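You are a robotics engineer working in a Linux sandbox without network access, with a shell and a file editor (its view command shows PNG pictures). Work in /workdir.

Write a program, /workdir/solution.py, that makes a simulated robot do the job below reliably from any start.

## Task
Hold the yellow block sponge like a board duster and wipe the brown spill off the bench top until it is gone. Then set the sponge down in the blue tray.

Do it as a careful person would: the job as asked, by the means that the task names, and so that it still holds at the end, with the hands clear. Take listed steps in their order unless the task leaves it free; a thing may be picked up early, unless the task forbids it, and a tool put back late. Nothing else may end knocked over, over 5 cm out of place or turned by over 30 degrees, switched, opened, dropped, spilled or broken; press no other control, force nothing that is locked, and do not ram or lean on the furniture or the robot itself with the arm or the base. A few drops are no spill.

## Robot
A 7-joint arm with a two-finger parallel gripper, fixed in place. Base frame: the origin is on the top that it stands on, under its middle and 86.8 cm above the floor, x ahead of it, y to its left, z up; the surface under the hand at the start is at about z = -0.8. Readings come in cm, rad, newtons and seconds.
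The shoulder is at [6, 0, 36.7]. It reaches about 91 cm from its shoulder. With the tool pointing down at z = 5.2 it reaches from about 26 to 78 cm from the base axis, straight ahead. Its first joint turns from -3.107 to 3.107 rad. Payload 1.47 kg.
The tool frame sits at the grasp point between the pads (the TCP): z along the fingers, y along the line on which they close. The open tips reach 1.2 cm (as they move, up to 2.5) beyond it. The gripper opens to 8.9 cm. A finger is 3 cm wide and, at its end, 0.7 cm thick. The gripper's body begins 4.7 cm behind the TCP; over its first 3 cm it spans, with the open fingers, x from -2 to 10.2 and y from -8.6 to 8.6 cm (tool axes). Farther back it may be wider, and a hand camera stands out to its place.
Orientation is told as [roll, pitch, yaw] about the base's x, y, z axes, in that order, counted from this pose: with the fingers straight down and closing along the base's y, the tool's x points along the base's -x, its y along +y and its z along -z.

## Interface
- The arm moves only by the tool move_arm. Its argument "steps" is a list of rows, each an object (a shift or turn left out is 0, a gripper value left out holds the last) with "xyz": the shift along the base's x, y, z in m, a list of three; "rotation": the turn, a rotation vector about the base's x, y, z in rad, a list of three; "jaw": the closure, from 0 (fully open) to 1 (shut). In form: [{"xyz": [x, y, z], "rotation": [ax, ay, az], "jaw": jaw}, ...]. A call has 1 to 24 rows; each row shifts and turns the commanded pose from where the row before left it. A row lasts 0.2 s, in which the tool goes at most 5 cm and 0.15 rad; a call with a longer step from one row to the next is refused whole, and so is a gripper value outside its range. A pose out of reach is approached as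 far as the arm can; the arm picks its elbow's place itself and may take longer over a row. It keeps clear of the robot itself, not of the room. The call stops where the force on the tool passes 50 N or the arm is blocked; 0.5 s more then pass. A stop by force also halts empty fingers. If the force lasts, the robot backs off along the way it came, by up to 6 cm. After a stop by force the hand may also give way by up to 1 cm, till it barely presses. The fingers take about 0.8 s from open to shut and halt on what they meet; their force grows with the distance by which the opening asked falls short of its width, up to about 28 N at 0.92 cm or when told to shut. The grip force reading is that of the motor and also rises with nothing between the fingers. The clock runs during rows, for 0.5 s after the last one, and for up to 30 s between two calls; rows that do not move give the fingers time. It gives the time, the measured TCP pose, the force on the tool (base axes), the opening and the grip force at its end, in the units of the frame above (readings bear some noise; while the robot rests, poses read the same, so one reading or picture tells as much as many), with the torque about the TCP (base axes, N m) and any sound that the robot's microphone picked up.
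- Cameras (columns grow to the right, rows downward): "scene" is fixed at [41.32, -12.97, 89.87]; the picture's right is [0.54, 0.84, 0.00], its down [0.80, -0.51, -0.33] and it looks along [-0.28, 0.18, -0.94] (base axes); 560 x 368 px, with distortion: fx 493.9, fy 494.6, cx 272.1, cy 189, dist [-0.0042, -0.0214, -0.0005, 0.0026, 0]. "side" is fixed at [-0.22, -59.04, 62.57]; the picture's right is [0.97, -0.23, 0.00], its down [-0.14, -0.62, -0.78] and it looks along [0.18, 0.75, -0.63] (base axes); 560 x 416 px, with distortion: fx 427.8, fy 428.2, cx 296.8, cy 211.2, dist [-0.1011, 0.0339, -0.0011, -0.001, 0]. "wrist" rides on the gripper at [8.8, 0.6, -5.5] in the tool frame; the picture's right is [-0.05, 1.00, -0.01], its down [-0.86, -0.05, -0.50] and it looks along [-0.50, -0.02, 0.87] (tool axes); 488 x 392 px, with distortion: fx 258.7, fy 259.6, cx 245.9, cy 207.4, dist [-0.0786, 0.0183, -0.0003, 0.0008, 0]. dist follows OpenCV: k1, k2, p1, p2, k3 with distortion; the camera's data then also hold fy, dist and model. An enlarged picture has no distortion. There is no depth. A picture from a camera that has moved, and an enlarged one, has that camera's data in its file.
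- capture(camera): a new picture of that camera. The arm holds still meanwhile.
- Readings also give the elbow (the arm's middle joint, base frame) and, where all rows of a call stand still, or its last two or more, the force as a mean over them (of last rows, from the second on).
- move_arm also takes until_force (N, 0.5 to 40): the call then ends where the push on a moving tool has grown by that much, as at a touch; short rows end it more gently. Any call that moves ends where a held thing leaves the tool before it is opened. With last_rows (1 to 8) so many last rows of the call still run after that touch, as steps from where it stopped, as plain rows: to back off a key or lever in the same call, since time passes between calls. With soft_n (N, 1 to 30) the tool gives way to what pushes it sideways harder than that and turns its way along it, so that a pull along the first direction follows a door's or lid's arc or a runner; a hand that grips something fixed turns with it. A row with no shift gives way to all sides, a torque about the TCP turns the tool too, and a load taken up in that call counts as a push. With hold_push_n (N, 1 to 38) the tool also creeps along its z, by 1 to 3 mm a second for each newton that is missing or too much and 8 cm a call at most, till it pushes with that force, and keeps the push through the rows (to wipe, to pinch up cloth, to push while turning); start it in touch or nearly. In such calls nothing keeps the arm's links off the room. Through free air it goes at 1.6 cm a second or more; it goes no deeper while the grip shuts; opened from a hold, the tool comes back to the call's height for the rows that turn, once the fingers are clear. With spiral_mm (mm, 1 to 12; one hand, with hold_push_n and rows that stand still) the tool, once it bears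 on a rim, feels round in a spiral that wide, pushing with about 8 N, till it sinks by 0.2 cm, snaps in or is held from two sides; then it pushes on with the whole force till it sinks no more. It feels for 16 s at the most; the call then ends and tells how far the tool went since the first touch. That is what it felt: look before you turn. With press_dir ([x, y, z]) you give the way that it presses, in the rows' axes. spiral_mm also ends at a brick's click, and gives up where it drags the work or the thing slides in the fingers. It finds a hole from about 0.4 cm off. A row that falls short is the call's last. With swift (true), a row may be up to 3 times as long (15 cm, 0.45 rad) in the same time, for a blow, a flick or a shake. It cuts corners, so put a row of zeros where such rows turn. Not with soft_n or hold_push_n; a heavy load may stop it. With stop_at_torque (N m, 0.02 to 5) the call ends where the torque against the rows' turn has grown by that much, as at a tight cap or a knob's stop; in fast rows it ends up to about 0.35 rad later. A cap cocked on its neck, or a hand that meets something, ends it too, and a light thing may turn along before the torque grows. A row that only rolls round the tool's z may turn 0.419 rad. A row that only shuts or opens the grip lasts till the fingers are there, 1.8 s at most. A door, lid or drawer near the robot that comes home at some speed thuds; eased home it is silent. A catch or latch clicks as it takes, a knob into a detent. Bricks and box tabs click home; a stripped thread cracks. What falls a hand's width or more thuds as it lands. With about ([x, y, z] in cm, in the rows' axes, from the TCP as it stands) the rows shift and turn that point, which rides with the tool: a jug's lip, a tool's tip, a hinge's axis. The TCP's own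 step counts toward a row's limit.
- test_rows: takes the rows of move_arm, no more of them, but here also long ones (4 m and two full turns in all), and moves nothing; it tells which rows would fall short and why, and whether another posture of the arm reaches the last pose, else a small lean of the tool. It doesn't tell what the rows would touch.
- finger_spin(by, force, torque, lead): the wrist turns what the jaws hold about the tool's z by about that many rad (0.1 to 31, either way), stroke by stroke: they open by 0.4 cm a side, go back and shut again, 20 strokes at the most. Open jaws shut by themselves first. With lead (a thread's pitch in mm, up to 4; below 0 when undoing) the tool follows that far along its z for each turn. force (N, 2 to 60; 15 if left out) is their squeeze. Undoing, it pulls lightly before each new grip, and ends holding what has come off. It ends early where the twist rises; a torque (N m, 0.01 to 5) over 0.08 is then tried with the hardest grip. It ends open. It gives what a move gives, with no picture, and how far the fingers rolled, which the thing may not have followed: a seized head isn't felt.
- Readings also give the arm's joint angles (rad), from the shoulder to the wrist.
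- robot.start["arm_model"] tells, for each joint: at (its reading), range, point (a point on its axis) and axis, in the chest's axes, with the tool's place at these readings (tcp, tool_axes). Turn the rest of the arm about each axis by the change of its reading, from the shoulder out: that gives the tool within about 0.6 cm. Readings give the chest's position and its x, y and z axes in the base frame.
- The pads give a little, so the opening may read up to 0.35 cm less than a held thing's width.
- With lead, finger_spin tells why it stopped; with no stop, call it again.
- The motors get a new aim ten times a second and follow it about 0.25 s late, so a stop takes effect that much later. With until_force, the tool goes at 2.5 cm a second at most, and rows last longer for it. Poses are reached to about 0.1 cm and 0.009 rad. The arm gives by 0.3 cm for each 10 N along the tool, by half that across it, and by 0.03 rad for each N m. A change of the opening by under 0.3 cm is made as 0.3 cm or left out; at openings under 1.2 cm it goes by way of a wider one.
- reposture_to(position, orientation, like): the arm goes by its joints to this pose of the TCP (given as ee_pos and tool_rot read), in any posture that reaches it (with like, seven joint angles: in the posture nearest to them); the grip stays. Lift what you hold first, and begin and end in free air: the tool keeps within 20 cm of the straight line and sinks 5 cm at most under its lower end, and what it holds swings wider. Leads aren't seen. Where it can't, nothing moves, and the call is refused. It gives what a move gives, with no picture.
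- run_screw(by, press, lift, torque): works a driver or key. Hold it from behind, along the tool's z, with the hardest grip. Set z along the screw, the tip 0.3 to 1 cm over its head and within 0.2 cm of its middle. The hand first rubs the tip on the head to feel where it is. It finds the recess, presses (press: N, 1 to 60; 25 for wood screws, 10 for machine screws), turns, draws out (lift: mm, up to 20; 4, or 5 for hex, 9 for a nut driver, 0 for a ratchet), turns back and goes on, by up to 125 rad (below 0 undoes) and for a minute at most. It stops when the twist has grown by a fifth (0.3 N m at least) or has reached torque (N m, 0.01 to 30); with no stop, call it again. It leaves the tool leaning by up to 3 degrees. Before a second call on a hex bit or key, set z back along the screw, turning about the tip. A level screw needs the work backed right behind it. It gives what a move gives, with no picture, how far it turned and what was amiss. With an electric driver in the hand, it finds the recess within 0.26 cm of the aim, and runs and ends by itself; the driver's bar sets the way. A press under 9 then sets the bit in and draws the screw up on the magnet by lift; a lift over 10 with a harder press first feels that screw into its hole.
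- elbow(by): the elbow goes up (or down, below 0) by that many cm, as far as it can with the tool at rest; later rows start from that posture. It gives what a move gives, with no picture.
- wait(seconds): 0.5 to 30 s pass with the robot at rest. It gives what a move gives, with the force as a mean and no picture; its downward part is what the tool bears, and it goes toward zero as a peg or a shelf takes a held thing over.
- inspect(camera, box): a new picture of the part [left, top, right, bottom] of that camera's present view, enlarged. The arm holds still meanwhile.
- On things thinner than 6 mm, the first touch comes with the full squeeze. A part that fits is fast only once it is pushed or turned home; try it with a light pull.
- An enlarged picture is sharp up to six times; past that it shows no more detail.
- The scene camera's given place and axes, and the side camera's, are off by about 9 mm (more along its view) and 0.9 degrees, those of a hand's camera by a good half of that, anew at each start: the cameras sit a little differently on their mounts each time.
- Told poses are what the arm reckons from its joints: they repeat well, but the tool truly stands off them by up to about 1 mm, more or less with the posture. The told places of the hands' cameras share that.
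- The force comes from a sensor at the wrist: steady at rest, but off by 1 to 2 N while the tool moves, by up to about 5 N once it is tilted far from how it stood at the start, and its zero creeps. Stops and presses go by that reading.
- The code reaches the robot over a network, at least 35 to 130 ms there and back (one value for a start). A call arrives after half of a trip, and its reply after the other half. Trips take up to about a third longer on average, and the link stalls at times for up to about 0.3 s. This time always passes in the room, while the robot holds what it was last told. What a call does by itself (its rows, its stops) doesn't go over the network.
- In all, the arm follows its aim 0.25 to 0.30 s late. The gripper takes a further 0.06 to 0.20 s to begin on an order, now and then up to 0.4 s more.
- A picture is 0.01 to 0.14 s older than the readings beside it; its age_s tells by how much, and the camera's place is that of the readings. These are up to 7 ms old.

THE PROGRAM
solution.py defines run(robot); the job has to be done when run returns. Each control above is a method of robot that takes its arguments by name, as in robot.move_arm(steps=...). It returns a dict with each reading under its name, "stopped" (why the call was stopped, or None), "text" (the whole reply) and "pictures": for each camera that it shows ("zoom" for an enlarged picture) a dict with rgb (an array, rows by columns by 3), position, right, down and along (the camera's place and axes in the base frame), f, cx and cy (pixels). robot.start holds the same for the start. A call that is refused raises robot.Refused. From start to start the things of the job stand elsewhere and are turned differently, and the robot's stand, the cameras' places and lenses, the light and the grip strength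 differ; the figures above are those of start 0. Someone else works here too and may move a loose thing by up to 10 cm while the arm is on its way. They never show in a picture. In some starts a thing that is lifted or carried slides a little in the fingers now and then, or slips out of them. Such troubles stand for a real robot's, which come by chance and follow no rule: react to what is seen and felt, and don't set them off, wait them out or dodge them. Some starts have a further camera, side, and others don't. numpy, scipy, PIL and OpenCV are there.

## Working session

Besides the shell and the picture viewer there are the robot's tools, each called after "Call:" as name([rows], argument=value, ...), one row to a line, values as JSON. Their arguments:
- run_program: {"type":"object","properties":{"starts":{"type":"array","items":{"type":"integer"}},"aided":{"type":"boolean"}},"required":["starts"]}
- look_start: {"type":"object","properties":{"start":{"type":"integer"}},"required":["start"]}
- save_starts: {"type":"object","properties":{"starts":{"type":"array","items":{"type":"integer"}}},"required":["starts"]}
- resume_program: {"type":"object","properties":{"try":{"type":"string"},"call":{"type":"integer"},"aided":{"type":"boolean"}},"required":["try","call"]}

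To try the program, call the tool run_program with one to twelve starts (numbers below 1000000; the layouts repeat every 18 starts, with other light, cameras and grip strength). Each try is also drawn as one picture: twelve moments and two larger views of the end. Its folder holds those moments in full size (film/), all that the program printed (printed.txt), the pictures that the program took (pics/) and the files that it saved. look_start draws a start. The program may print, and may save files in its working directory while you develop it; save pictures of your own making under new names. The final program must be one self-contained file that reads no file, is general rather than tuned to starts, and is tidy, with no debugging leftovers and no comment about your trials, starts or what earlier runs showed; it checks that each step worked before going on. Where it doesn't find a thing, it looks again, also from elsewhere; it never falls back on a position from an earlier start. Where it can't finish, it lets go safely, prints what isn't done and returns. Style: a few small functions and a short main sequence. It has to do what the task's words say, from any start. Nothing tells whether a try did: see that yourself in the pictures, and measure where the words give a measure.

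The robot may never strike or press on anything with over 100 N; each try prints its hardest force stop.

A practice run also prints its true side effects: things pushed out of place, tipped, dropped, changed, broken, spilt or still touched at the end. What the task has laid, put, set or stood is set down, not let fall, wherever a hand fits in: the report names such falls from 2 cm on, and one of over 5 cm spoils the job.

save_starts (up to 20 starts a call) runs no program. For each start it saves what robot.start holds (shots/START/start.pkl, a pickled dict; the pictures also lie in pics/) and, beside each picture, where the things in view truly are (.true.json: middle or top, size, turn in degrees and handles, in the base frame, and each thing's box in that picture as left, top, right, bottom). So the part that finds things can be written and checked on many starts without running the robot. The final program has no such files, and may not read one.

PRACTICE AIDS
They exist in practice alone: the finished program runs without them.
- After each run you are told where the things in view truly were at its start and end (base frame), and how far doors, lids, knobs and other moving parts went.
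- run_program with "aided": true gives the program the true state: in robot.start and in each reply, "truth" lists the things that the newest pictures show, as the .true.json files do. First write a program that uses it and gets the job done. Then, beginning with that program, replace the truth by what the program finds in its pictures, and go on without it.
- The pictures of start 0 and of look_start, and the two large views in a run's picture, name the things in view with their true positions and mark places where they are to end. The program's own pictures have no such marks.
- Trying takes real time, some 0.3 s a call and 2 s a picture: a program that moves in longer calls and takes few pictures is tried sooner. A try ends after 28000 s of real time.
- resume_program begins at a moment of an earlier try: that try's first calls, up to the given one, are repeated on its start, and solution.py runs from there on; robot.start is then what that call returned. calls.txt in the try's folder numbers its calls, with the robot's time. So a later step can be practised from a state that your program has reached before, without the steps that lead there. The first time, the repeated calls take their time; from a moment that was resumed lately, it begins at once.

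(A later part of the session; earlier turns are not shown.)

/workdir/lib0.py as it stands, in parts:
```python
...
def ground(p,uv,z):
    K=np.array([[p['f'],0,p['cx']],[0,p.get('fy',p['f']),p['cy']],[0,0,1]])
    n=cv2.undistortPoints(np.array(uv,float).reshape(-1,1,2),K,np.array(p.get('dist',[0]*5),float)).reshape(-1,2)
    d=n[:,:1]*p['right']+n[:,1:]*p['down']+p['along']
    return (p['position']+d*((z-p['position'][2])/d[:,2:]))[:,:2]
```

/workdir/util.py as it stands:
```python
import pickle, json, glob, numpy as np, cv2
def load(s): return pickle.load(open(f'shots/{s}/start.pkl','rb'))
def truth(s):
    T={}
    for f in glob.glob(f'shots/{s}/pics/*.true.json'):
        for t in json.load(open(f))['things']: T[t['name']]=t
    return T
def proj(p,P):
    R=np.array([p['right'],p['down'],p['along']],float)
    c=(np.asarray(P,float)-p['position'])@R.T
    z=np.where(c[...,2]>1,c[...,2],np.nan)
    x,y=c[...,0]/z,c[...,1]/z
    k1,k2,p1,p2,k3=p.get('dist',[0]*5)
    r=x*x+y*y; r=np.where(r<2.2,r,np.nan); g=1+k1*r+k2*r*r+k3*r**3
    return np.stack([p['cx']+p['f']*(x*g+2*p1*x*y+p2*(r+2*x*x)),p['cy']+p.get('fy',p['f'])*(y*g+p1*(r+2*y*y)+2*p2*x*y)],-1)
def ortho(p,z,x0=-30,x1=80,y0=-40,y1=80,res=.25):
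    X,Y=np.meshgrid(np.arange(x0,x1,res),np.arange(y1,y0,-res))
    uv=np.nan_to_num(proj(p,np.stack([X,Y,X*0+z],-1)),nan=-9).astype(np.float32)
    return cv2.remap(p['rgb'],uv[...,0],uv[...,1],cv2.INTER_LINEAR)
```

View /workdir/pics/a.png

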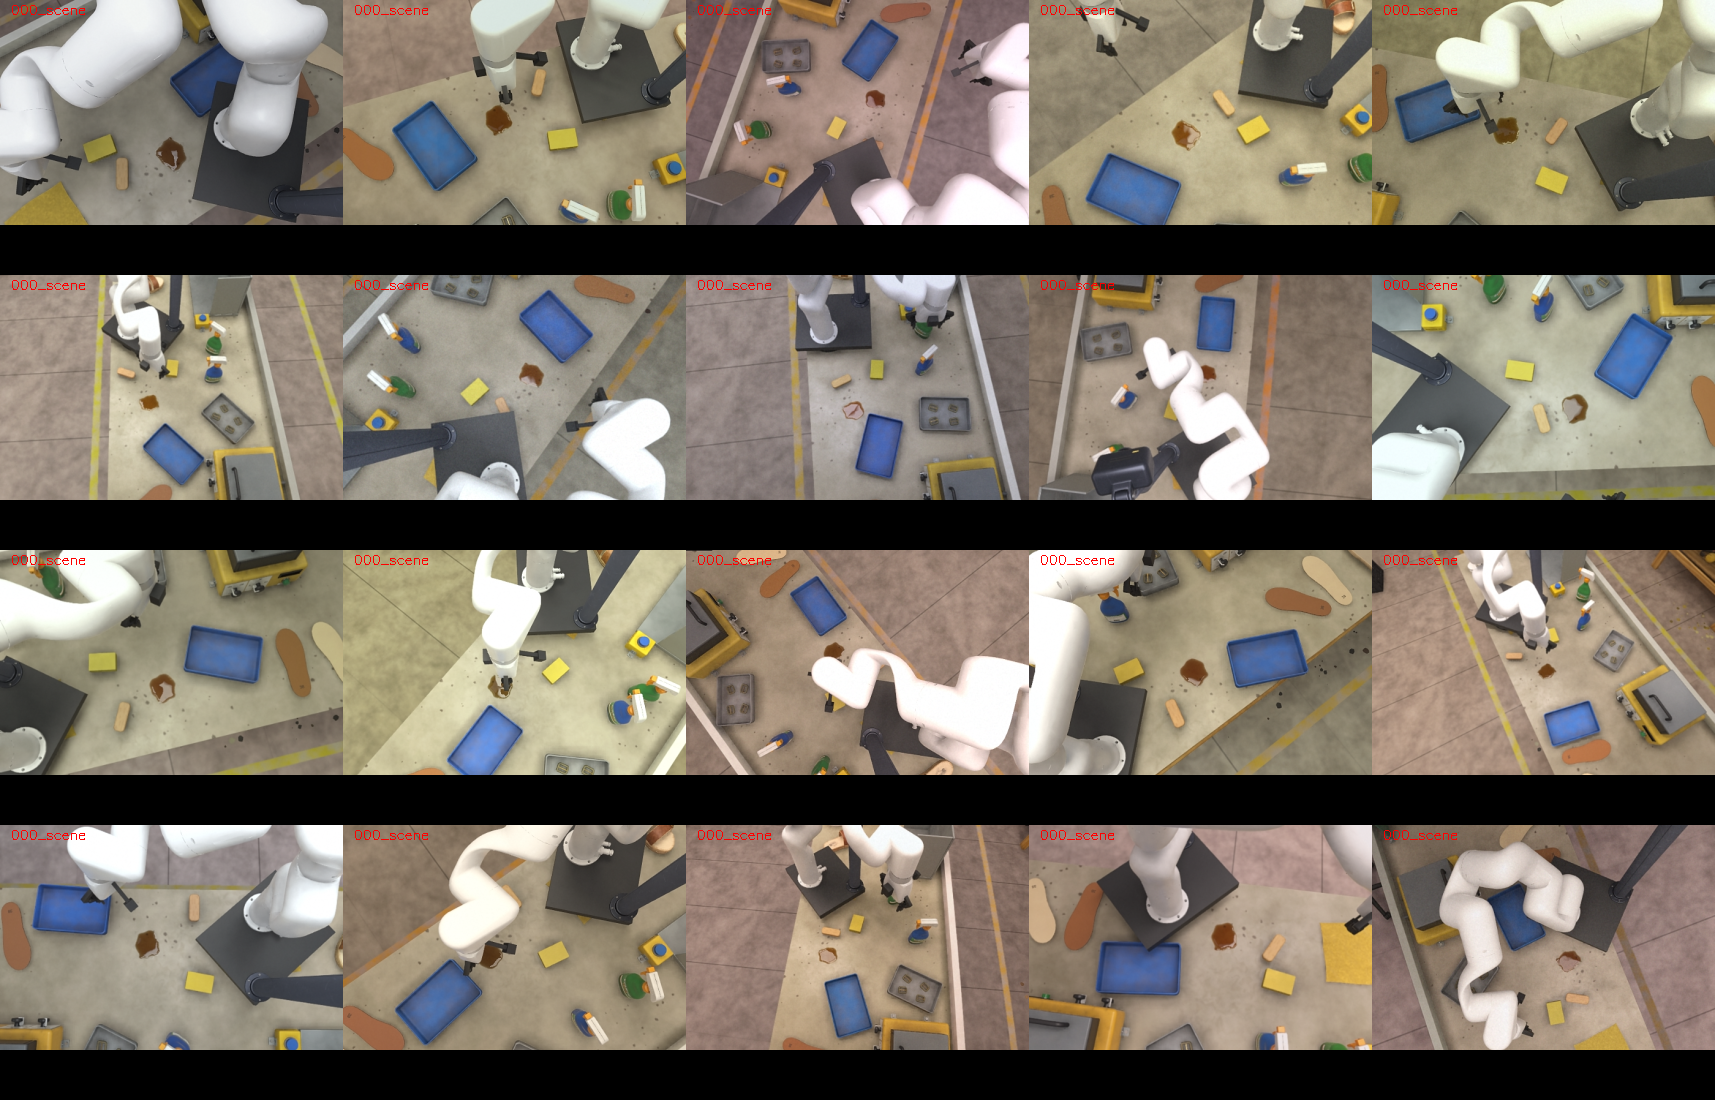

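```bash
cd /workdir; cat > col.py <<'E'
from util import *
from lib0 import ground
from collections import defaultdict
from scipy import ndimage as ndi
def tones(rgb):
    r,g,b=np.log(cv2.GaussianBlur(rgb.astype(np.float32),(0,0),.8)+8).transpose(2,0,1)
    t=np.dstack([r-g,g-b,g])
    f=t[::4,::4].reshape(-1,3)
    f=f[(f[:,2]>np.percentile(f[:,2],90)-.7)&(np.abs(f[:,1]-.1)<.3)]
    return t-np.median(f,0)
S=defaultdict(list); sp=defaultdict(list)
starts=sorted(int(x.split('/')[1]) for x in glob.glob('shots/*'))
for s in starts:
    d=load(s); T=truth(s)
    for c,p in d['pictures'].items():
        t=tones(p['rgb'])
        for n,dz in [('cleaning sponge',1.5),('suede brush',1.7),('strap tray',-1.6),('insole',.3),('polishing cloth',0)]:
            if n not in T or (n=='polishing cloth' and s%18): continue
            uv=proj(p,np.array(T[n]['centre'])+[0,0,dz])
            if np.isnan(uv).any(): continue
            u,v=uv.round().astype(int)
            if 3<u<t.shape[1]-3 and 3<v<t.shape[0]-3: S[n].append(np.median(t[v-1:v+2,u-1:u+2].reshape(-1,3),0))
        m=(t[...,0]>.12)&(t[...,0]+t[...,1]>.5)&(t[...,2]<-.35)
        L,n=ndi.label(m)
        for i in range(1,n+1):
            v,u=np.nonzero(L==i)
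            if len(u)<80: continue
            g=ground(p,np.c_[u,v],-.6).astype(np.float32); (cx,cy),(w,h),_=cv2.minAreaRect(g)
            if 6<min(w,h) and max(w,h)<12 and 10<cx<45 and 0<cy<50: sp[s%18].append((cx,cy,min(w,h),max(w,h))); S['spill'].append(np.median(t[v,u],0))
for n,v in S.items(): print(n,len(v)); print(np.percentile(v,[2,10,25,50,75,90,98],axis=0).T.round(2))
for k in sorted(sp): print(k,len(sp[k]),np.median(sp[k],0).round(1))
json.dump({k:np.median(sp[k],0).tolist() for k in sp},open('spills.json','w'))
E
python3 col.py
```

```text
cleaning sponge 92
[[-0.06 -0.02  0.    0.02  0.05  0.06  0.08]
 [ 0.24  0.5   0.54  0.63  0.67  0.75  0.8 ]
 [ 0.07  0.13  0.18  0.24  0.28  0.35  0.42]]
suede brush 92
[[-0.05  0.02  0.09  0.11  0.13  0.15  0.17]
 [-0.1   0.11  0.15  0.18  0.22  0.26  0.29]
 [-0.44 -0.12  0.06  0.11  0.18  0.24  0.44]]
polishing cloth 8
[[0.   0.04 0.08 0.09 0.1  0.11 0.12]
 [0.29 0.4  0.51 0.6  0.67 0.69 0.71]
 [0.12 0.14 0.16 0.16 0.19 0.23 0.28]]
spill 78
[[ 0.25  0.29  0.34  0.39  0.46  0.5   0.55]
 [ 0.34  0.44  0.51  0.63  0.75  0.96  1.12]
 [-1.02 -0.96 -0.91 -0.82 -0.78 -0.69 -0.62]]
strap tray 73
[[-0.6  -0.52 -0.48 -0.42 -0.37 -0.33 -0.3 ]
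 [-0.61 -0.58 -0.56 -0.52 -0.48 -0.45 -0.42]
 [-0.42 -0.36 -0.31 -0.24 -0.18 -0.13 -0.08]]
insole 5
[[ 0.28  0.29  0.29  0.3   0.31  0.31  0.31]
 [ 0.17  0.19  0.23  0.25  0.26  0.28  0.29]
 [-0.46 -0.44 -0.4  -0.36 -0.35 -0.29 -0.26]]
0 8 [22.1 10.5  7.3  8.5]
1 4 [38.5 12.6  7.6  8.6]
2 3 [21.6 36.5  7.9  8.2]
3 3 [27.6 36.1  7.4  8.1]
4 6 [24.6 41.1  7.1  8. ]
5 6 [30.5 29.8  7.3  8.2]
6 3 [23.  35.   7.5  8.4]
7 5 [41.2 11.8  7.6  8. ]
8 4 [21.5 38.5  7.4  8.2]
9 2 [31.5 32.5  7.7  8.3]
10 5 [33.3 34.1  7.7  8.1]
11 4 [23.4 39.8  7.5  8. ]
12 5 [24.2 40.   7.6  8.2]
13 4 [27.1 30.7  7.8  8.1]
14 4 [27.4 36.   7.3  7.9]
15 3 [23.9 33.6  7.3  7.6]
16 5 [29.5 39.8  7.7  8.4]
17 4 [20.6 37.2  7.8  8.5]
```

```bash
cd /workdir; cat > main.py <<'E'
"""Wipe the brown spill off the bench with the yellow sponge, then set the sponge in the blue tray.

Lengths are in cm, in the base frame. The hand always points down, so a pose is (x, y, z, heading),
where the heading is the direction from the TCP to the hand camera.
"""
from itertools import product

import cv2
import numpy as np
from scipy import ndimage, optimize, spatial
from scipy.spatial.transform import Rotation

SPONGE = np.array([8.8, 5.8, 3.0])
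TRAY = np.array([25.0, 16.0, 4.0])
ARM_AXIS = np.array([6.0, 0.0])

TRAVEL_Z = 28.0      # TCP height at which hand and sponge pass over everything on the bench
HOVER = 10.0         # TCP over the bench for a last look before going down
GRIP_HEIGHT = 3.2    # TCP over the sponge's underside; the fingertips stay 1 cm short of it
OPEN_TIPS = 1.2      # reach of the open fingertips beyond the TCP
OPEN, RELEASE, SQUEEZE = 0.0, 0.2, 0.58
WIPE_PUSH = 5.0      # newtons


class Setback(Exception):
    """A step did not work out."""


# ---------------------------------------------------------------- geometry

def wrap(angle):
    return (angle + np.pi) % (2 * np.pi) - np.pi


def axes(heading):
    """Rows: the unit vectors along and across a heading."""
    c, s = np.cos(heading), np.sin(heading)
    return np.array([[c, s], [-s, c]])


def distance(a, b):
    return np.hypot(a[0] - b[0], a[1] - b[1])


def bearing(point):
    return np.arctan2(point[1] - ARM_AXIS[1], point[0] - ARM_AXIS[0])


def polar(radius, angle):
    return ARM_AXIS + radius * axes(angle)[0]


def in_reach(point):
    return 14 < distance(point, ARM_AXIS) < 86 and abs(bearing(point)) < 2.2


def box_corners(place, size, floor):
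    """The corners of an upright box that stands at place = (x, y, yaw)."""
    corners = np.array(list(product((-0.5, 0.5), (-0.5, 0.5), (0, 1)))) * size
    return np.c_[place[:2] + corners[:, :2] @ axes(place[2]), floor + corners[:, 2]]


def hand_outline(pose):
    """Points on the camera and the knuckles as the hand comes straight down to a pose."""
    rim = [(11, -2.5), (11, 0), (11, 2.5), (7, -2.5), (7, 2.5), (-7, -2), (-7, 2),
           *product((-2, 0, 2), (-9, -7, 7, 9))]
    rim = np.array(rim) @ axes(pose[3]) + pose[:2]
    return np.array([(*xy, pose[2] + up) for xy in rim for up in (4, 7, 10, 13, 16)])


# ---------------------------------------------------------------- seeing

def tones(rgb):
    """Redness, yellowness and lightness as log ratios to those of the bare bench."""
    r, g, b = np.log(cv2.GaussianBlur(rgb.astype(np.float32), (0, 0), 0.8) + 8).transpose(2, 0, 1)
    layers = np.array([r - g, g - b, g])
    plain = (g > np.percentile(g, 90) - 0.7) & (abs(g - b - 0.12) < 0.28)
    bench = np.median(layers[:, plain], axis=1) if plain.mean() > 0.03 else [0.05, 0.12, np.median(g)]
    return layers - np.reshape(bench, (3, 1, 1))


class View:
    """A picture with its camera's geometry and its pixels sorted by colour."""

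    def __init__(self, picture):
        self.position = np.array(picture["position"], float)
        self.axes = np.array([picture[key] for key in ("right", "down", "along")], float)
        self.lens = np.array([[picture["f"], 0, picture["cx"]],
                              [0, picture.get("fy", picture["f"]), picture["cy"]], [0, 0, 1]])
        self.dist = np.array(picture.get("dist", np.zeros(5)), float)
        red, yellow, light = tones(picture["rgb"])
        self.shape = light.shape
        self.mask = {
            "yellow": (yellow > 0.3) & (red < 0.3 * yellow) & (light > -0.6),
            "brown": (red > 0.12) & (yellow > 0.1) & (red + yellow > 0.38) & (light < -0.25),
            "blue": (red < -0.12) & (yellow < -0.25),
            "bench": (abs(red) < 0.09) & (abs(red + yellow) < 0.15) & (light > -0.8),
            "black": (light < -0.8) & (abs(red + yellow) < 0.38),
            "hand": np.zeros(self.shape, bool),
        }

    def pixels(self, points):
        """Where points appear; those far outside the field of view are put off the picture."""
        local = (points - self.position) @ self.axes.T
        rays = local / np.maximum(local[:, 2:], 0.1)
        rays = np.c_[np.clip(rays[:, :2], -1.3, 1.3), np.ones(len(rays))]
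        return cv2.projectPoints(rays, np.zeros(3), np.zeros(3), self.lens, self.dist)[0][:, 0]

    def outline(self, blob, z):
        """The convex outline of a blob, cast on the level plane at height z."""
        hull = cv2.convexHull(cv2.findNonZero(blob.astype(np.uint8))).astype(float)
        rays = np.c_[cv2.undistortPoints(hull, self.lens, self.dist)[:, 0], np.ones(len(hull))] @ self.axes
        reach = (z - self.position[2]) / np.minimum(rays[:, 2:], -0.01)
        return (self.position + rays * reach)[:, :2].astype(np.float32)

    def silhouette(self, corners):
        canvas = np.zeros(self.shape, np.uint8)
        hull = cv2.convexHull(np.round(self.pixels(corners) * 16).astype(np.int32))
        return cv2.fillConvexPoly(canvas, hull, 1, shift=4).view(bool)

    def shows(self, colours, points):
        """For each point, whether it appears on a pixel of one of the colours."""
        mask = np.any([self.mask[colour] for colour in colours], axis=0) & ~self.mask["hand"]
        return ndimage.map_coordinates(mask, self.pixels(points).T[::-1], order=0)

    def blobs(self, colour):
        mask = ndimage.binary_closing(self.mask[colour], iterations=2) | self.mask[colour]
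        labels, _ = ndimage.label(mask & ~self.mask["hand"], np.ones((3, 3)))
        return [labels == i for i in np.flatnonzero(np.bincount(labels.ravel()) > 60) if i]


def seen_as(views, colours, points):
    return np.any([view.shows(colours, points) for view in views], axis=0)


def crowding(views, pose):
    """The share of the hand's way down to a pose that no view shows to be free air."""
    return 1 - seen_as(views, ("bench", "brown"), hand_outline(np.array(pose))).mean()


def overlap(views, masks, corners):
    """How well a box's silhouette matches the masks, from 0 to 1, where nothing hides it."""
    both = either = 0
    for view, mask in zip(views, masks):
        drawn = view.silhouette(corners)
        hidden = drawn & ~mask & (view.mask["hand"] | view.mask["black"])
        both += np.count_nonzero(drawn & mask)
        either += np.count_nonzero(drawn | mask) - np.count_nonzero(hidden)
    return both / max(either, 1)


def fit_box(views, masks, size, floor, seed):
    """The (match, place) of the box of this size that best explains the masks."""
    def misfit(place):
        return -overlap(views, masks, box_corners(place, size, floor))

    def refine(place):
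        simplex = place + np.vstack([np.zeros(3), np.diag([size[1] / 4, size[1] / 4, 0.3])])
        return optimize.minimize(misfit, place, method="Nelder-Mead",
                                 options={"initial_simplex": simplex, "xatol": 0.02, "fatol": 0.002})

    best = min((refine(np.array([*seed, yaw])) for yaw in (0, 1.05, 2.1)), key=lambda fit: fit.fun)
    best = refine(best.x)
    return -best.fun, best.x


def find_box(views, colour, size, floor):
    """The place (x, y, yaw) of the box of this colour and size, or None."""
    patches = []
    for view in views:
        for blob in view.blobs(colour):
            centre, sides, _ = cv2.minAreaRect(view.outline(blob, floor + size[2] / 2))
            if in_reach(centre) and max(sides) < 1.7 * size[0]:
                patches.append((view, blob, centre, np.prod(sides) / np.prod(size[:2])))
    fits = []
    for seed in [centre for _, _, centre, share in patches if share > 0.45]:
        masks = [sum((blob for source, blob, centre, _ in patches
                      if source is view and distance(centre, seed) < 0.7 * size[0]),
                     np.zeros(view.shape, bool)) for view in views]
        fits.append(fit_box(views, masks, size, floor, seed))
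    match, place = max(fits, key=lambda fit: fit[0], default=(0, None))
    print("  fit", colour, [(round(m, 2), p.round(2).tolist()) for m, p in fits])  # DEBUG
    return place if match > 0.75 else None


def find_sponge(views, bench):
    return find_box(views, "yellow", SPONGE, bench)


def find_tray(views, bench):
    return find_box(views, "blue", TRAY, bench)


def find_spill(views, bench):
    """The circle (x, y, radius) round the compact brown patch amid bare bench, or None."""
    found = []
    for view in views:
        for blob in view.blobs("brown"):
            outline = view.outline(blob, bench)
            centre, radius = cv2.minEnclosingCircle(outline)
            if in_reach(centre) and 2.5 < radius < 9 and cv2.contourArea(outline) > 1.5 * radius ** 2:
                ring = [(*(centre + (radius + 1) * axes(a)[0]), bench) for a in np.arange(0, 6.28, 0.1)]
                found.append((view.shows(["bench"], np.array(ring)).mean(), (*centre, radius)))
    print("  spill", [(round(m, 2), np.round(p, 1).tolist()) for m, p in found])  # DEBUG
    bare, circle = max(found, default=(0, None))
    return np.array(circle) if bare > 0.65 else None
E
cat > off1.py <<'E'
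from util import *
import main as M, time, io, contextlib,sys
sp=json.load(open('spills.json'))
starts=sorted(int(x.split('/')[1]) for x in glob.glob('shots/*'))
from collections import Counter
C=Counter(); t0=time.time()
for s in starts:
    d=load(s); T={**truth(s%18),**truth(s%18+18)}
    tr={'sponge':T['cleaning sponge']['centre'],'tray':T['blue strap tray']['top'],'spill':sp[str(s%18)]}
    for c,p in d['pictures'].items():
        v=M.View(p)
        for n,f in [('sponge',M.find_sponge),('tray',M.find_tray),('spill',M.find_spill)]:
            b=io.StringIO()
            with contextlib.redirect_stdout(b): r=f([v],-.5)
            k='none' if r is None else 'ok' if M.distance(r,tr[n])<6 else 'WRONG'
            C[n,c,k]+=1
            if k=='WRONG' or (k=='none' and c=='scene'): print(s,c,n,k,b.getvalue().strip().replace('np.float64','')[:150])
print(sorted(C.items()),time.time()-t0)
E
python3 off1.py
```

```text
1 scene spill none spill []
2 scene spill none spill []
3 scene spill none spill []
9 scene spill none spill []
13 scene spill none spill []
18 wrist spill WRONG spill [((0.67), [79.5, 19.4, 6.2])]
25 scene spill none spill []
26 scene sponge none fit yellow [((0.44), [-2.63, 32.14, 1.79])]
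29 scene spill none spill []
30 scene sponge none fit yellow [((0.55), [-1.11, 37.41, 1.25])]
31 scene sponge WRONG fit yellow [((0.98), [24.44, 80.85, 2.33]), ((0.92), [4.63, 26.68, 0.59]), ((0.31), [81.98, 34.21, 0.59]), ((0.41), [72.0, 23.82, 0.49]), ((0.31), [60
32 scene sponge none fit yellow [((0.31), [-44.32, 68.73, 0.07]), ((0.3), [5.49, -33.23, 1.02]), ((0.39), [17.63, -21.39, 1.16]), ((0.71), [5.5, 33.31, 0.35]), ((0.35), [2
35 scene spill none spill []
36 wrist spill WRONG spill [((0.67), [79.2, 18.6, 6.0])]
54 scene spill none spill []
[(('spill', 'scene', 'none'), 9), (('spill', 'scene', 'ok'), 29), (('spill', 'side', 'ok'), 38), (('spill', 'wrist', 'WRONG'), 2), (('spill', 'wrist', 'none'), 13), (('spill', 'wrist', 'ok'), 23), (('sponge', 'scene', 'WRONG'), 1), (('sponge', 'scene', 'none'), 3), (('sponge', 'scene', 'ok'), 34), (('sponge', 'side', 'none'), 1), (('sponge', 'side', 'ok'), 37), (('sponge', 'wrist', 'none'), 23), (('sponge', 'wrist', 'ok'), 15), (('tray', 'scene', 'ok'), 38), (('tray', 'side', 'none'), 1), (('tray', 'side', 'ok'), 37), (('tray', 'wrist', 'none'), 11), (('tray', 'wrist', 'ok'), 27)] 13.755670309066772
```

```bash
cd /workdir; python3 - <<'E'
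s=open('main.py').read()
s=s.replace('''def overlap(views, masks, corners):
    """How well a box's silhouette matches the masks, from 0 to 1, where nothing hides it."""
    both = either = 0
    for view, mask in zip(views, masks):
        drawn = view.silhouette(corners)
        hidden = drawn & ~mask & (view.mask["hand"] | view.mask["black"])
        both += np.count_nonzero(drawn & mask)
        either += np.count_nonzero(drawn | mask) - np.count_nonzero(hidden)
''','''def overlap(views, masks, corners):
    """How well a box's silhouette matches the masks, from 0 to 1; black robot parts may hide it."""
    both = either = 0
    for view, mask in zip(views, masks):
        drawn = view.silhouette(corners) & ~view.mask["hand"]
        both += np.count_nonzero(drawn & mask)
        either += np.count_nonzero(drawn | mask) - 0.6 * np.count_nonzero(drawn & ~mask & view.mask["black"])
''')
s+='''

# ---------------------------------------------------------------- moving

class Arm:
    """The robot, its latest reading and what it has felt of the bench."""

    def __init__(self, robot):
        self.robot, self.reading = robot, robot.start
        self.fixed_cameras = [name for name in ("scene", "side") if name in robot.start["pictures"]]
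        self.bench, self.bench_felt = 0.0, False   # the robot stands on the bench, about level with it
        self.holding = False

    @property
    def pose(self):
        return np.array([*self.reading["ee_pos"], wrap(self.reading["tool_rot"][2] + np.pi)])

    def rows(self, poses, step):
        """Rows through the poses. The camera turns round the side away from the arm, as the wrist allows."""
        angles = self.reading["tool_rot"]
        level = (Rotation.from_euler("z", angles[2]) * Rotation.from_euler("xyz", angles).inv()).as_rotvec()
        level = np.clip(level, -0.03, 0.03) * [1, 1, 0]
        rows, here = [], self.pose
        for pose in np.array(poses, float):
            shift = pose[:3] - here[:3]
            turn = (wrap(pose[3] - bearing(pose)) + bearing(pose)
                    - wrap(here[3] - bearing(here)) - bearing(here))
            count = int(max(np.linalg.norm(shift), 30 * abs(turn)) / step) + 1
            for _ in range(count):
                rotation = np.array([0, 0, turn / count]) + (0 if rows else level)
                rows.append({"xyz": (shift / count / 100).tolist(), "rotation": rotation.tolist()})
            here = pose
        return rows

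    def reaches(self, *poses):
        return "would fall short" not in self.robot.test_rows(steps=self.rows(poses, 100))

    def move(self, *poses, step=3.5, **options):
        """Go straight through the poses; True if a touch or a block ended the way early."""
        rows = self.rows(poses, step)
        for first in range(0, len(rows), 24):
            self.reading = self.robot.move_arm(steps=rows[first:first + 24], **options)
            if self.holding and self.reading["gripper_force"] < 1.5:
                self.holding = False
                raise Setback("the sponge slipped out of the fingers")
            if self.reading["stopped"]:
                return True
        return False

    def go(self, *poses, **options):
        if self.move(*poses, **options) and np.linalg.norm(self.pose[:3] - poses[-1][:3]) > 1:
            raise Setback(f"the arm did not get through: {self.reading['stopped']}")

    def rise(self):
        if self.pose[2] < TRAVEL_Z - 1:
            self.go(at_height(self.pose, TRAVEL_Z))

    def travel(self, place, heading, z=TRAVEL_Z):
        """Rise, then swing round the arm's axis to a pose above the place."""
        self.rise()
        ends = [(distance(p, ARM_AXIS), bearing(p), p[2], wrap(p[3] - bearing(p)))
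                for p in (self.pose, (*place[:2], z, heading))]
        arc = np.linspace(*ends, int(abs(ends[1][1] - ends[0][1]) / 0.4) + 2)[1:]
        self.go(*[(*polar(radius, angle), height, angle + twist) for radius, angle, height, twist in arc])

    def feel_down(self, z, step=0.3, force=2.5):
        """Sink gently to height z; True if something was touched on the way."""
        return self.move(at_height(self.pose, z), step=step, until_force=force)

    def jaw(self, closure):
        self.reading = self.robot.move_arm(steps=[{"jaw": closure}, {}, {}])
        self.holding = closure == SQUEEZE and self.reading["gripper_force"] > 2

    def look(self, camera="wrist"):
        return View(self.robot.capture(camera=camera)["pictures"][camera])


def at_height(pose, z):
    return np.array([pose[0], pose[1], z, pose[3]])


def first_reachable(arm, paths, purpose):
    """The first path that the arm can come down to and follow."""
    for path in paths:
        twist = max(abs(wrap(pose[3] - bearing(pose))) for pose in path)
        if twist < 2.6 and arm.reaches(at_height(path[0], arm.pose[2]), *path):
            return np.array(path)
    raise Setback(f"no pose in reach to {purpose}")


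# ---------------------------------------------------------------- looking round

def wide_views(arm):
    """Views of the bench from the fixed cameras, then from one lookout after another."""
    yield from map(arm.look, arm.fixed_cameras)
    for angle in sorted((-0.9, -0.2, 0.5, 1.1, 1.7), key=lambda a: abs(a - bearing(arm.pose))):
        arm.travel(polar(42, angle), angle + np.pi / 2, TRAVEL_Z + 12)
        yield from map(arm.look, ["wrist", *arm.fixed_cameras])


def close_views(arm, place):
    """Hand camera views of a place; with the sponge in the way it takes a row of them."""
    angle, radius = bearing(place), distance(place, ARM_AXIS)
    if not arm.holding:
        arm.travel(polar(np.clip(radius + 3, 26, 62), angle), angle)
        return [arm.look()]
    views = []
    for back in (0, 8, 16):
        arm.travel(polar(np.clip(radius, 24, 62), angle) + back * axes(angle)[1], angle - np.pi / 2)
        views.append(arm.look())
    held = np.all([view.mask["warm"] | view.mask["black"] for view in views], axis=0)
    for view in views:
        view.mask["hand"] = ndimage.binary_dilation(ndimage.binary_opening(held, iterations=3), iterations=7)
    return views


def locate(arm, finder, name, guess=None):
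    """A thing's place as the hand camera sees it from close by, and those views."""
    sightings = (finder([view], arm.bench) for view in wide_views(arm))
    for sighting in chain([guess], sightings):
        if sighting is not None:
            views = close_views(arm, sighting)
            place = finder(views, arm.bench)
            if place is not None and distance(place, sighting) < 14:
                return place, views
    raise Setback(f"the {name} was not found")


# ---------------------------------------------------------------- the steps

def choose_grasp(arm, sponge, views):
    """The most central pose astride the sponge, tips on the bench, that is clear and in reach."""
    options = []
    for flip, skew, along in product((0, np.pi), (0, -0.2, 0.2), (0, -0.8, 0.8, -2, 2, -3.2, 3.2)):
        pose = (*(sponge[:2] + along * axes(sponge[2])[0]), arm.bench + 0.3, sponge[2] + flip + skew)
        twist = abs(wrap(pose[3] - bearing(pose)))
        options.append((abs(along) + 3 * abs(skew) + 0.5 * twist + 5 * crowding(views, pose), pose))
    print("  grasp", [(round(c, 2), np.round(p, 2).tolist()) for c, p in sorted(options)[:3]])  # DEBUG
    return first_reachable(arm, [[pose] for _, pose in sorted(options)], "take the sponge")[0]


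def hover_over_sponge(arm):
    """Come to rest just above the sponge, following it if it has been moved. Gives its place."""
    sponge = None
    for _ in range(4):
        sponge, views = locate(arm, find_sponge, "sponge", sponge)
        grasp = choose_grasp(arm, sponge, views)
        arm.travel(grasp, grasp[3])
        arm.go(at_height(grasp, arm.bench + HOVER))
        views.append(arm.look())
        now = find_sponge(views[-1:], arm.bench)
        if now is not None and distance(now, sponge) < 2 and abs(np.sin(now[2] - sponge[2])) < 0.2:
            refined = choose_grasp(arm, now, views)
            if abs(wrap(refined[3] - grasp[3])) > 0.7:
                arm.travel(refined, refined[3])
            arm.go(at_height(refined, arm.bench + HOVER), at_height(refined, arm.bench + 6))
            return now
    raise Setback("the sponge was not where it had been seen")


def take_sponge(arm):
    """Grip the sponge from above across its width, so that its broad face points down."""
    for _ in range(3):
        arm.rise()
        arm.jaw(OPEN)
        sponge = hover_over_sponge(arm)
        if arm.feel_down(arm.bench + GRIP_HEIGHT, step=0.5):
            raise Setback("the fingers met something on the way down")
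        if not arm.bench_felt:
            if not arm.feel_down(arm.bench - 2, step=0.25):
                raise Setback("the bench was not felt beside the sponge")
            arm.bench, arm.bench_felt = arm.pose[2] - OPEN_TIPS, True
        arm.go(at_height(arm.pose, arm.bench + GRIP_HEIGHT))
        arm.jaw(SQUEEZE)
        if not arm.holding:
            raise Setback("the fingers missed the sponge")
        arm.look()  # DEBUG
        if distance(arm.pose, sponge) < 1.3:
            return
        outward = polar(distance(arm.pose, ARM_AXIS) + 3, bearing(arm.pose))
        arm.go((*outward, *arm.pose[2:]), step=1)
        arm.jaw(RELEASE)
    raise Setback("the sponge could not be gripped by its middle")


def survey(views, spill, bench):
    """The points of the bench round the spill that are stained, and those where other things stand."""
    steps = np.arange(-15, 15, 0.25)
    grid = np.array([(spill[0] + x, spill[1] + y, bench) for x in steps for y in steps])
    away = np.linalg.norm(grid[:, :2] - spill[:2], axis=1)
    stained = seen_as(views, ["brown"], grid) & (away < spill[2] + 2.5)
    taken = ~seen_as(views, ["bench"], grid) & ~stained & (away > spill[2] + 1)
    taken = ndimage.binary_opening(taken.reshape(len(steps), -1), iterations=2).ravel()
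    return grid[stained, :2], grid[taken, :2]


def strokes(stain, things, heading, overrun, z):
    """Broadside strokes to and fro over the stain, short of other things, and the share they cover."""
    stain, things = stain @ axes(heading).T, things @ axes(heading).T
    low, high = stain.min(axis=0), stain.max(axis=0)
    middle, half = (low + high) / 2, SPONGE[:2] / 2
    spread = max((high[0] - low[0]) / 2 - half[0] + 0.4 + overrun / 2, 0.3)
    corners, cover = [], np.zeros(len(stain))
    for lane in middle[0] + np.array([0, spread, -spread]):
        in_lane = things[abs(things[:, 0] - lane) < half[0] + 0.6, 1]
        first = max([low[1] - overrun, *(in_lane[in_lane < middle[1]] + half[1] + 1.2)])
        last = min([high[1] + overrun, *(in_lane[in_lane >= middle[1]] - half[1] - 1.2)])
        if first <= middle[1] <= last:
            corners += [(lane, middle[1]), (lane, first), (lane, last), (lane, middle[1])]
            inset = np.min([half[0] - abs(stain[:, 0] - lane), stain[:, 1] - first + 2, last + 2 - stain[:, 1]], axis=0)
            cover = np.maximum(cover, np.clip(inset, 0, 1))
    path = [(*(np.array(corner) @ axes(heading)), z, heading) for corner in corners[1:]]
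    return path, cover.mean()


def plan_wipe(arm, stain, things, views):
    options = []
    for twist, overrun in product(np.arange(-2.4, 2.5, 0.2), (2.0, 0.0)):
        path, cover = strokes(stain, things, bearing(stain.mean(axis=0)) + twist, overrun, arm.bench + GRIP_HEIGHT - 0.5)
        if path:
            length = sum(map(distance, path, path[1:]))
            crowded = max(crowding(views, pose) for pose in path[:2])
            options.append((-40 * cover - 0.05 * length + 0.3 * abs(twist) + 2 * crowded, path, cover, length, crowded, twist, overrun))
    print("  wipe", [np.round([o[0], *o[2:]], 2).tolist() for o in sorted(options)[:3]])  # DEBUG
    return first_reachable(arm, [option[1] for option in sorted(options)], "wipe the spill")


def wipe_up(arm, spill):
    """Look and wipe by turns until no brown is left."""
    for _ in range(5):
        views = close_views(arm, spill)
        stain, things = survey(views, spill, arm.bench)
        print("  stain", len(stain) / 16, "things", len(things) / 16)  # DEBUG
        if len(stain) < 3:
            return
        path = plan_wipe(arm, stain, things, views)
        arm.travel(path[0], path[0][3])
        arm.go(at_height(path[0], arm.bench + GRIP_HEIGHT + 5))
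        if not arm.feel_down(arm.bench + GRIP_HEIGHT - 1, step=0.4) or arm.pose[2] > arm.bench + GRIP_HEIGHT + 1.5:
            raise Setback("the sponge did not come down on the bench")
        for pose in path[1:]:
            arm.go(at_height(pose, arm.pose[2]), step=1, hold_push_n=WIPE_PUSH)
        arm.look()  # DEBUG
    raise Setback("some of the spill is left")


def choose_rest(arm, tray, views):
    """The pose nearest the tray's middle that is clear and in reach."""
    options = []
    for flip, along, across in product((0, np.pi), (0, -2, 2, -3.5, 3.5, -5, 5), (0, -1.2, 1.2)):
        pose = (*(tray[:2] + np.array([along, across]) @ axes(tray[2])), arm.bench + GRIP_HEIGHT - 1, tray[2] + flip)
        twist = abs(wrap(pose[3] - bearing(pose)))
        options.append((0.2 * abs(along) + abs(across) + 0.3 * twist + 5 * crowding(views, pose), pose))
    return first_reachable(arm, [[pose] for _, pose in sorted(options)], "set the sponge in the tray")[0]


def put_in_tray(arm):
    tray = None
    for _ in range(4):
        tray, views = locate(arm, find_tray, "tray", tray)
        rest = choose_rest(arm, tray, views)
        arm.travel(rest, rest[3])
        arm.go(at_height(rest, arm.bench + HOVER))
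        view = arm.look()
        view.mask["hand"] = views[0].mask["hand"]
        match = overlap([view], [view.mask["blue"] & ~view.mask["hand"]], box_corners(tray, TRAY, arm.bench))
        print("  tray match", match)  # DEBUG
        if match > 0.75:
            if arm.feel_down(arm.bench + GRIP_HEIGHT - 0.8, step=0.4) and arm.pose[2] < arm.bench + GRIP_HEIGHT + 2:
                arm.jaw(RELEASE)
                arm.rise()
                arm.look()  # DEBUG
                return tray
    raise Setback("the sponge could not be lowered into the tray")


def run(robot):
    arm = Arm(robot)
    spill, wiped = None, False
    for _ in range(6):
        try:
            if spill is None:
                spill, _ = locate(arm, find_spill, "spill")
            if not arm.holding:
                take_sponge(arm)
            if not wiped:
                wipe_up(arm, spill)
                wiped = True
            put_in_tray(arm)
            print("Done")
            return
        except Setback as setback:
            print("Trying again:", setback)
'''
s=s.replace("from itertools import product","from itertools import chain, product").replace(", spatial\n","\n")
s=s.replace('''            "blue":''','''            "warm": red + yellow > 0.25,
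            "blue":''')
s=s.replace("bare > 0.65","bare > 0.7")
open('main.py','w').write(s)
E
cat > dbg.py <<'E'


import pickle as _pk
_run = run
class _Spy:
    def __init__(s, r):
        s.r, s.start, s.Refused, s.n = r, r.start, r.Refused, 0
    def __getattr__(s, name):
        def f(**k):
            r = getattr(s.r, name)(**k); s.n += 1
            if name == 'capture':
                _pk.dump(r, open(f'c{s.n:03d}_{k["camera"]}.pkl', 'wb'))
                T = {t['name']: t for t in r.get('truth', [])}
                print(s.n, 'cap', k['camera'], T.get('cleaning sponge', {}).get('centre', ''), T.get('cleaning sponge', {}).get('top_z', ''), T.get('blue strap tray', {}).get('top', ''), T.get('blue strap tray', {}).get('yaw', ''))
            elif name == 'test_rows':
                print(s.n, 'test', r['text'][:90])
            else:
                print(s.n, f"t={r['clock']}", r['ee_pos'], round(float(wrap(r['tool_rot'][2] + np.pi)), 2), 'F', r['force'], 'g', r['opening'], r['gripper_force'], *[a[0] for a in k if a != 'steps'], (r['stopped'] or '')[:70], r.get('sound', ''))
            return r
        return f
def run(robot):
    spy = _Spy(robot)
    _run(spy)
    for c in robot.start['pictures']: spy.capture(camera=c)
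E
cat main.py dbg.py > solution.py; python3 off1.py | tail -8 | cut -c1-700
```

```text
26 scene sponge none fit yellow [((0.44), [-2.63, 32.14, 1.79])]
29 scene spill none spill []
30 scene sponge none fit yellow [((0.49), [-0.98, 37.45, 1.27])]
31 scene sponge WRONG fit yellow [((0.98), [24.44, 80.85, 2.33]), ((0.92), [4.63, 26.68, 0.59]), ((0.31), [81.98, 34.21, 0.59]), ((0.41), [72.0, 23.82, 0.49]), ((0.31), [60
32 scene sponge none fit yellow [((0.31), [-44.32, 68.73, 0.07]), ((0.3), [5.49, -33.23, 1.02]), ((0.39), [17.63, -21.39, 1.16]), ((0.7), [5.4, 33.28, 0.36]), ((0.35), [26
35 scene spill none spill []
54 scene spill none spill []
[(('spill', 'scene', 'none'), 10), (('spill', 'scene', 'ok'), 28), (('spill', 'side', 'ok'), 38), (('spill', 'wrist', 'none'), 15), (('spill', 'wrist', 'ok'), 23), (('sponge', 'scene', 'WRONG'), 1), (('sponge', 'scene', 'none'), 3), (('sponge', 'scene', 'ok'), 34), (('sponge', 'side', 'none'), 1), (('sponge', 'side', 'ok'), 37), (('sponge', 'wrist', 'none'), 23), (('sponge', 'wrist', 'ok'), 15), (('tray', 'scene', 'none'), 2), (('tray', 'scene', 'ok'), 36), (('tray', 'side', 'none'), 1), (('tray', 'side', 'ok'), 37), (('tray', 'wrist', 'WRONG'), 1), (('tray', 'wrist', 'none'), 13), (('tray', 'wrist', 'ok'), 24)] 14.173357486724854
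```

Call:
run_program(starts=[0,13], aided=true)

```text
start 0: the program ran to its end; ended at 89 s after 72 calls; force stops 0; side effects: none; picture: runs/006_start0/film.png
truly, at the start (base frame, cm): cleaning sponge middle [44.2, 13.2, 0.7]; blue strap tray top [14.6, -18.0, -0.4], turned 51.0 degrees; suede brush middle [35.3, 19.1, 0.9], turned -74.0 degrees; polishing cloth middle [52.3, 39.4, -0.7], its own corners [[38.1, 37.8, -0.7], [53.4, 25.4, -0.6], [65.9, 40.8, -0.7], [50.6, 53.2, -0.7]], 100% lying open; cleaner spray trigger middle [52.8, -0.4, 17.2], turned to -0.0 degrees (shut 0.0, open 20.0); proofer spray trigger middle [66.3, 12.4, 17.2], turned to -0.0 degrees (shut 0.0, open 20.0)
truly, at the end (base frame, cm): cleaning sponge middle [13.4, -19.4, 1.1]; blue strap tray top [14.6, -18.0, -0.4], turned 51.0 degrees; buckle finisher power switch middle [17.9, -31.0, 4.7], turned to -0.0 degrees (shut 0.0, open 90.0); strap tray middle [14.6, -18.0, 1.2], turned 51.0 degrees; buckle finisher timer dial middle [12.0, -36.9, 4.7], turned to -0.0 degrees (shut 0.0, open 180.0); buckle finisher lid middle [20.9, -48.4, 17.0], turned to -0.0 degrees (shut 0.0, open 100.0); buckle finisher start button middle [4.8, -45.1, 3.0], slid to -0.0 (shut 0.0, open 0.5); insole middle [-12.2, -22.5, -0.5], turned -52.0 degrees; dull buckle middle [41.5, -26.8, 0.1], turned 11.0 degrees; dull buckle middle [42.4, -20.9, 0.1], turned -26.0 degrees; dull buckle tray middle [46.4, -24.6, 1.2], turned -9.0 degrees; cleaner spray trigger middle [52.8, -0.4, 17.2], turned to -0.0 degrees (shut 0.0, open 20.0)
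truly, parts that move: cleaner spray trigger turns from 0 (shut) to 20 (open) degrees: -0 at the start, -0 to -0 on the way, -0 at the end; proofer spray trigger turns from 0 (shut) to 20 (open) degrees: -0 at the start, -0 to -0 on the way, -0 at the end; buckle finisher power switch turns from 0 (shut) to 90 (open) degrees: -0 at the start, -0 to -0 on the way, -0 at the end; buckle finisher timer dial turns from 0 (shut) to 180 (open) degrees: -0 at the start, -0 to -0 on the way, -0 at the end; buckle finisher lid turns from 0 (shut) to 100 (open) degrees: -0 at the start, -0 to -0 on the way, -0 at the end; buckle finisher start button slides from 0 (shut) to 5 (open) mm: -0 at the start, -0 to -0 on the way, -0 at the end
st [21.0, 10.5, 0.7] 2.3 [14.6, -18.0, -0.4] 51.0
43 t=63.9 [21.0, 10.04, 27.73] 0.17 F [-0.1, 0.3, -0.5] g 3.99 6.1  
44 t=66.7 [26.9, 11.88, 27.94] -1.05 F [-0.7, 0.2, -0.2] g 3.99 6.5  
45 cap wrist [27.0, 11.7, 25.6] 27.3 [14.6, -18.0, -0.4] 51.0
46 t=67.9 [22.77, 18.94, 28.03] -1.05 F [-0.1, -0.2, -0.6] g 3.99 6.7  
47 cap wrist [22.8, 18.7, 25.7] 27.4 [14.6, -18.0, -0.4] 51.0
48 t=69.4 [18.86, 25.82, 28.0] -1.05 F [-0.6, 0.1, -0.2] g 3.99 6.7  
49 cap wrist [18.9, 25.6, 25.7] 27.3 [14.6, -18.0, -0.4] 51.0
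  stain 0.0 things 189.0625
50 cap scene [18.9, 25.6, 25.7] 27.3 [14.6, -18.0, -0.4] 51.0
  fit blue [(np.float64(0.97), [14.67, -17.15, 0.89])]
51 t=73.9 [16.81, -21.48, 27.98] -2.67 F [-0.3, 0.5, -0.1] g 3.99 6.5  
52 cap wrist [16.6, -21.5, 25.7] 27.4 [14.6, -18.0, -0.4] 51.0
53 t=75.1 [24.07, -17.78, 28.03] -2.67 F [-0.5, 0.1, -0.5] g 3.99 6.8  
54 cap wrist [23.8, -17.9, 25.7] 27.4 [14.6, -18.0, -0.4] 51.0
55 t=76.4 [31.08, -14.19, 27.97] -2.67 F [-0.5, 0.5, -0.5] g 3.99 6.5  
56 cap wrist [30.8, -14.3, 25.7] 27.3 [14.6, -18.0, -0.4] 51.0
  fit blue [(np.float64(0.92), [14.77, -17.73, 0.88]), (np.float64(0.92), [14.79, -17.78, 0.89]), (np.float64(0.92), [14.78, -17.73, 0.88])]
57 test would fall short: row 3 (row 3: the arm would meet the robot's body; short by 6.7 cm and 0
58 test would fall short: row 3 (row 3: the arm would meet the robot's body; short by 4.4 cm and 0
59 test would fall short: row 3 (row 3: the arm would meet the robot's body; short by 5.8 cm and 0
60 test would fall short: row 3 (row 3: the arm would meet the robot's body; short by 6.6 cm and 0
61 test would fall short: row 2 (row 2: the arm would meet the robot's body; short by 4.4 cm and 0
62 test every row is in reach
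63 t=79.0 [13.47, -19.37, 28.05] -2.26 F [-0.2, 0.1, -0.2] g 3.99 6.9  
64 t=80.8 [13.55, -19.11, 9.36] -2.25 F [0.0, 0.2, 0.0] g 3.99 6.5  
65 cap wrist [13.4, -19.3, 7.1] 8.8 [14.6, -18.0, -0.4] 51.0
  tray match 0.8193154191914802
66 t=85.0 [13.58, -19.25, 3.28] -2.26 F [-0.4, 0.2, 1.0] g 4.03 6.8 u stopped in row 18: the force on the tool changed by as much as was ask 
67 t=86.6 [13.58, -19.25, 3.28] -2.26 F [-0.2, 0.3, -0.2] g 7.11 0.0  
68 t=88.8 [13.53, -19.17, 28.06] -2.26 F [-0.4, 0.2, -0.3] g 7.11 0.1  
69 cap wrist [13.4, -19.4, 1.1] 2.6 [14.6, -18.0, -0.4] 51.0
Done
70 cap scene [13.4, -19.4, 1.1] 2.6 [14.6, -18.0, -0.4] 51.0
71 cap wrist [13.4, -19.4, 1.1] 2.6 [14.6, -18.0, -0.4] 51.0
72 cap side [13.4, -19.4, 1.1] 2.6 [14.6, -18.0, -0.4] 51.0

start 13: the program ran to its end; ended at 111 s after 112 calls; force stops 0; side effects: none; picture: runs/006_start13/film.png
truly, at the start (base frame, cm): cleaning sponge middle [5.0, 28.2, 1.1]; blue strap tray top [51.0, 39.5, 0.0], turned -160.0 degrees; strap tray middle [51.0, 39.5, 1.6], turned -160.0 degrees; suede brush middle [23.1, 16.4, 1.3], turned 124.0 degrees; insole middle [61.0, 63.4, -0.1], turned 173.0 degrees
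truly, at the end (base frame, cm): cleaning sponge middle [50.5, 40.0, 1.5]; blue strap tray top [51.0, 39.5, 0.0], turned -160.0 degrees; strap tray middle [51.0, 39.5, 1.6], turned -160.0 degrees; insole middle [61.0, 63.4, -0.1], turned 173.0 degrees; buckle finisher power switch middle [31.5, 72.4, 5.1], turned to -0.0 degrees (shut 0.0, open 90.0); suede brush middle [23.1, 16.4, 1.3], turned 124.0 degrees
truly, parts that move: cleaner spray trigger turns from 0 (shut) to 20 (open) degrees: -0 at the start, -0 to -0 on the way, -0 at the end; proofer spray trigger turns from 0 (shut) to 20 (open) degrees: -0 at the start, -0 to -0 on the way, -0 at the end; blow station valve button slides from 0 (shut) to 5 (open) mm: -0 at the start, -0 to -0 on the way, -0 at the end; buckle finisher power switch turns from 0 (shut) to 90 (open) degrees: -0 at the start, -0 to -0 on the way, -0 at the end; buckle finisher timer dial turns from 0 (shut) to 180 (open) degrees: -0 at the start, -0 to -0 on the way, -0 at the end; buckle finisher lid turns from 0 (shut) to 100 (open) degrees: -0 at the start, -0 to -0 on the way, -0 at the end; buckle finisher start button slides from 0 (shut) to 5 (open) mm: -0 at the start, -0 to -0 on the way, -0 at the end
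 [-1.2, 3.0, 4.5] g 3.92 7.7 h  
81 t=71.3 [26.13, 38.21, 2.84] 0.21 F [0.1, -3.1, 5.2] g 3.92 8.1 h  
82 t=73.3 [27.4, 32.73, 2.86] 0.22 F [-1.6, 3.1, 5.4] g 3.92 8.9 h  
83 t=74.7 [24.9, 31.45, 2.84] 0.21 F [2.6, 1.2, 5.0] g 3.92 8.6 h  
84 t=76.7 [25.69, 25.22, 2.84] 0.22 F [-0.8, 3.6, 5.3] g 3.92 8.1 h  
85 t=79.9 [23.26, 37.55, 2.76] 0.21 F [0.2, -3.8, 5.6] g 3.92 8.8 h  
86 t=81.9 [24.48, 32.07, 2.83] 0.21 F [-1.3, 3.7, 5.3] g 3.92 8.6 h  
87 cap wrist [24.4, 32.3, 1.1] 2.6 [51.0, 39.5, 0.0] -160.0
88 t=84.3 [24.52, 31.67, 27.84] 0.21 F [-0.6, 0.1, -0.2] g 3.89 7.2  
89 t=86.3 [26.16, 30.98, 27.9] -0.58 F [-0.7, 0.1, -0.1] g 3.89 7.2  
90 cap wrist [26.2, 31.0, 25.6] 27.3 [51.0, 39.5, 0.0] -160.0
91 t=87.6 [19.39, 35.32, 28.05] -0.58 F [-0.4, 0.0, -0.5] g 3.89 6.5  
92 cap wrist [19.4, 35.4, 25.7] 27.4 [51.0, 39.5, 0.0] -160.0
93 t=88.8 [12.71, 39.72, 27.97] -0.58 F [-0.7, 0.0, -0.1] g 3.89 6.6  
94 cap wrist [12.7, 39.7, 25.6] 27.3 [51.0, 39.5, 0.0] -160.0
  stain 0.0 things 113.75
95 cap scene [12.7, 39.7, 25.6] 27.3 [51.0, 39.5, 0.0] -160.0
  fit blue [(np.float64(0.99), [50.43, 41.33, 0.33])]
96 t=92.8 [50.36, 41.49, 28.03] -0.82 F [-0.5, -0.2, -0.3] g 3.89 7.0  
97 cap wrist [50.4, 41.5, 25.7] 27.4 [51.0, 39.5, 0.0] -160.0
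98 t=94.9 [45.11, 47.02, 27.98] -0.82 F [-0.9, 0.3, 0.0] g 3.89 7.1  
99 cap wrist [45.1, 47.1, 25.6] 27.3 [51.0, 39.5, 0.0] -160.0
100 t=96.3 [39.56, 53.02, 27.94] -0.82 F [-0.5, -0.2, -0.1] g 3.89 6.8  
101 cap wrist [39.5, 53.0, 25.6] 27.3 [51.0, 39.5, 0.0] -160.0
  fit blue [(np.float64(0.98), [50.55, 39.93, 0.33]), (np.float64(0.98), [50.47, 39.92, 0.33]), (np.float64(0.98), [50.46, 39.92, 0.33]), (np.float64(0.13), [-17.64, 55.11, -0.11])]
102 test every row is in reach
103 t=99.4 [50.49, 39.92, 28.11] 0.33 F [-0.7, 0.1, -0.4] g 3.89 6.9  
104 t=102.0 [50.57, 39.93, 9.58] 0.33 F [-0.5, 0.1, -0.1] g 3.89 6.3  
105 cap wrist [50.6, 40.0, 7.2] 9.0 [51.0, 39.5, 0.0] -160.0
  tray match 0.8947147455334236
106 t=106.0 [50.57, 40.04, 3.81] 0.33 F [-0.4, 0.1, 1.0] g 3.89 7.5 u stopped in row 17: the force on the tool changed by as much as was ask 
107 t=107.6 [50.55, 40.02, 3.78] 0.33 F [-0.5, 0.1, 0.1] g 7.08 0.0  
108 t=110.4 [50.58, 39.95, 27.9] 0.33 F [-0.6, 0.0, 0.1] g 7.08 0.1  
109 cap wrist [50.5, 40.0, 1.5] 3.0 [51.0, 39.5, 0.0] -160.0
Done
110 cap scene [50.5, 40.0, 1.5] 3.0 [51.0, 39.5, 0.0] -160.0
111 cap wrist [50.5, 40.0, 1.5] 3.0 [51.0, 39.5, 0.0] -160.0
112 cap side [50.5, 40.0, 1.5] 3.0 [51.0, 39.5, 0.0] -160.0
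```

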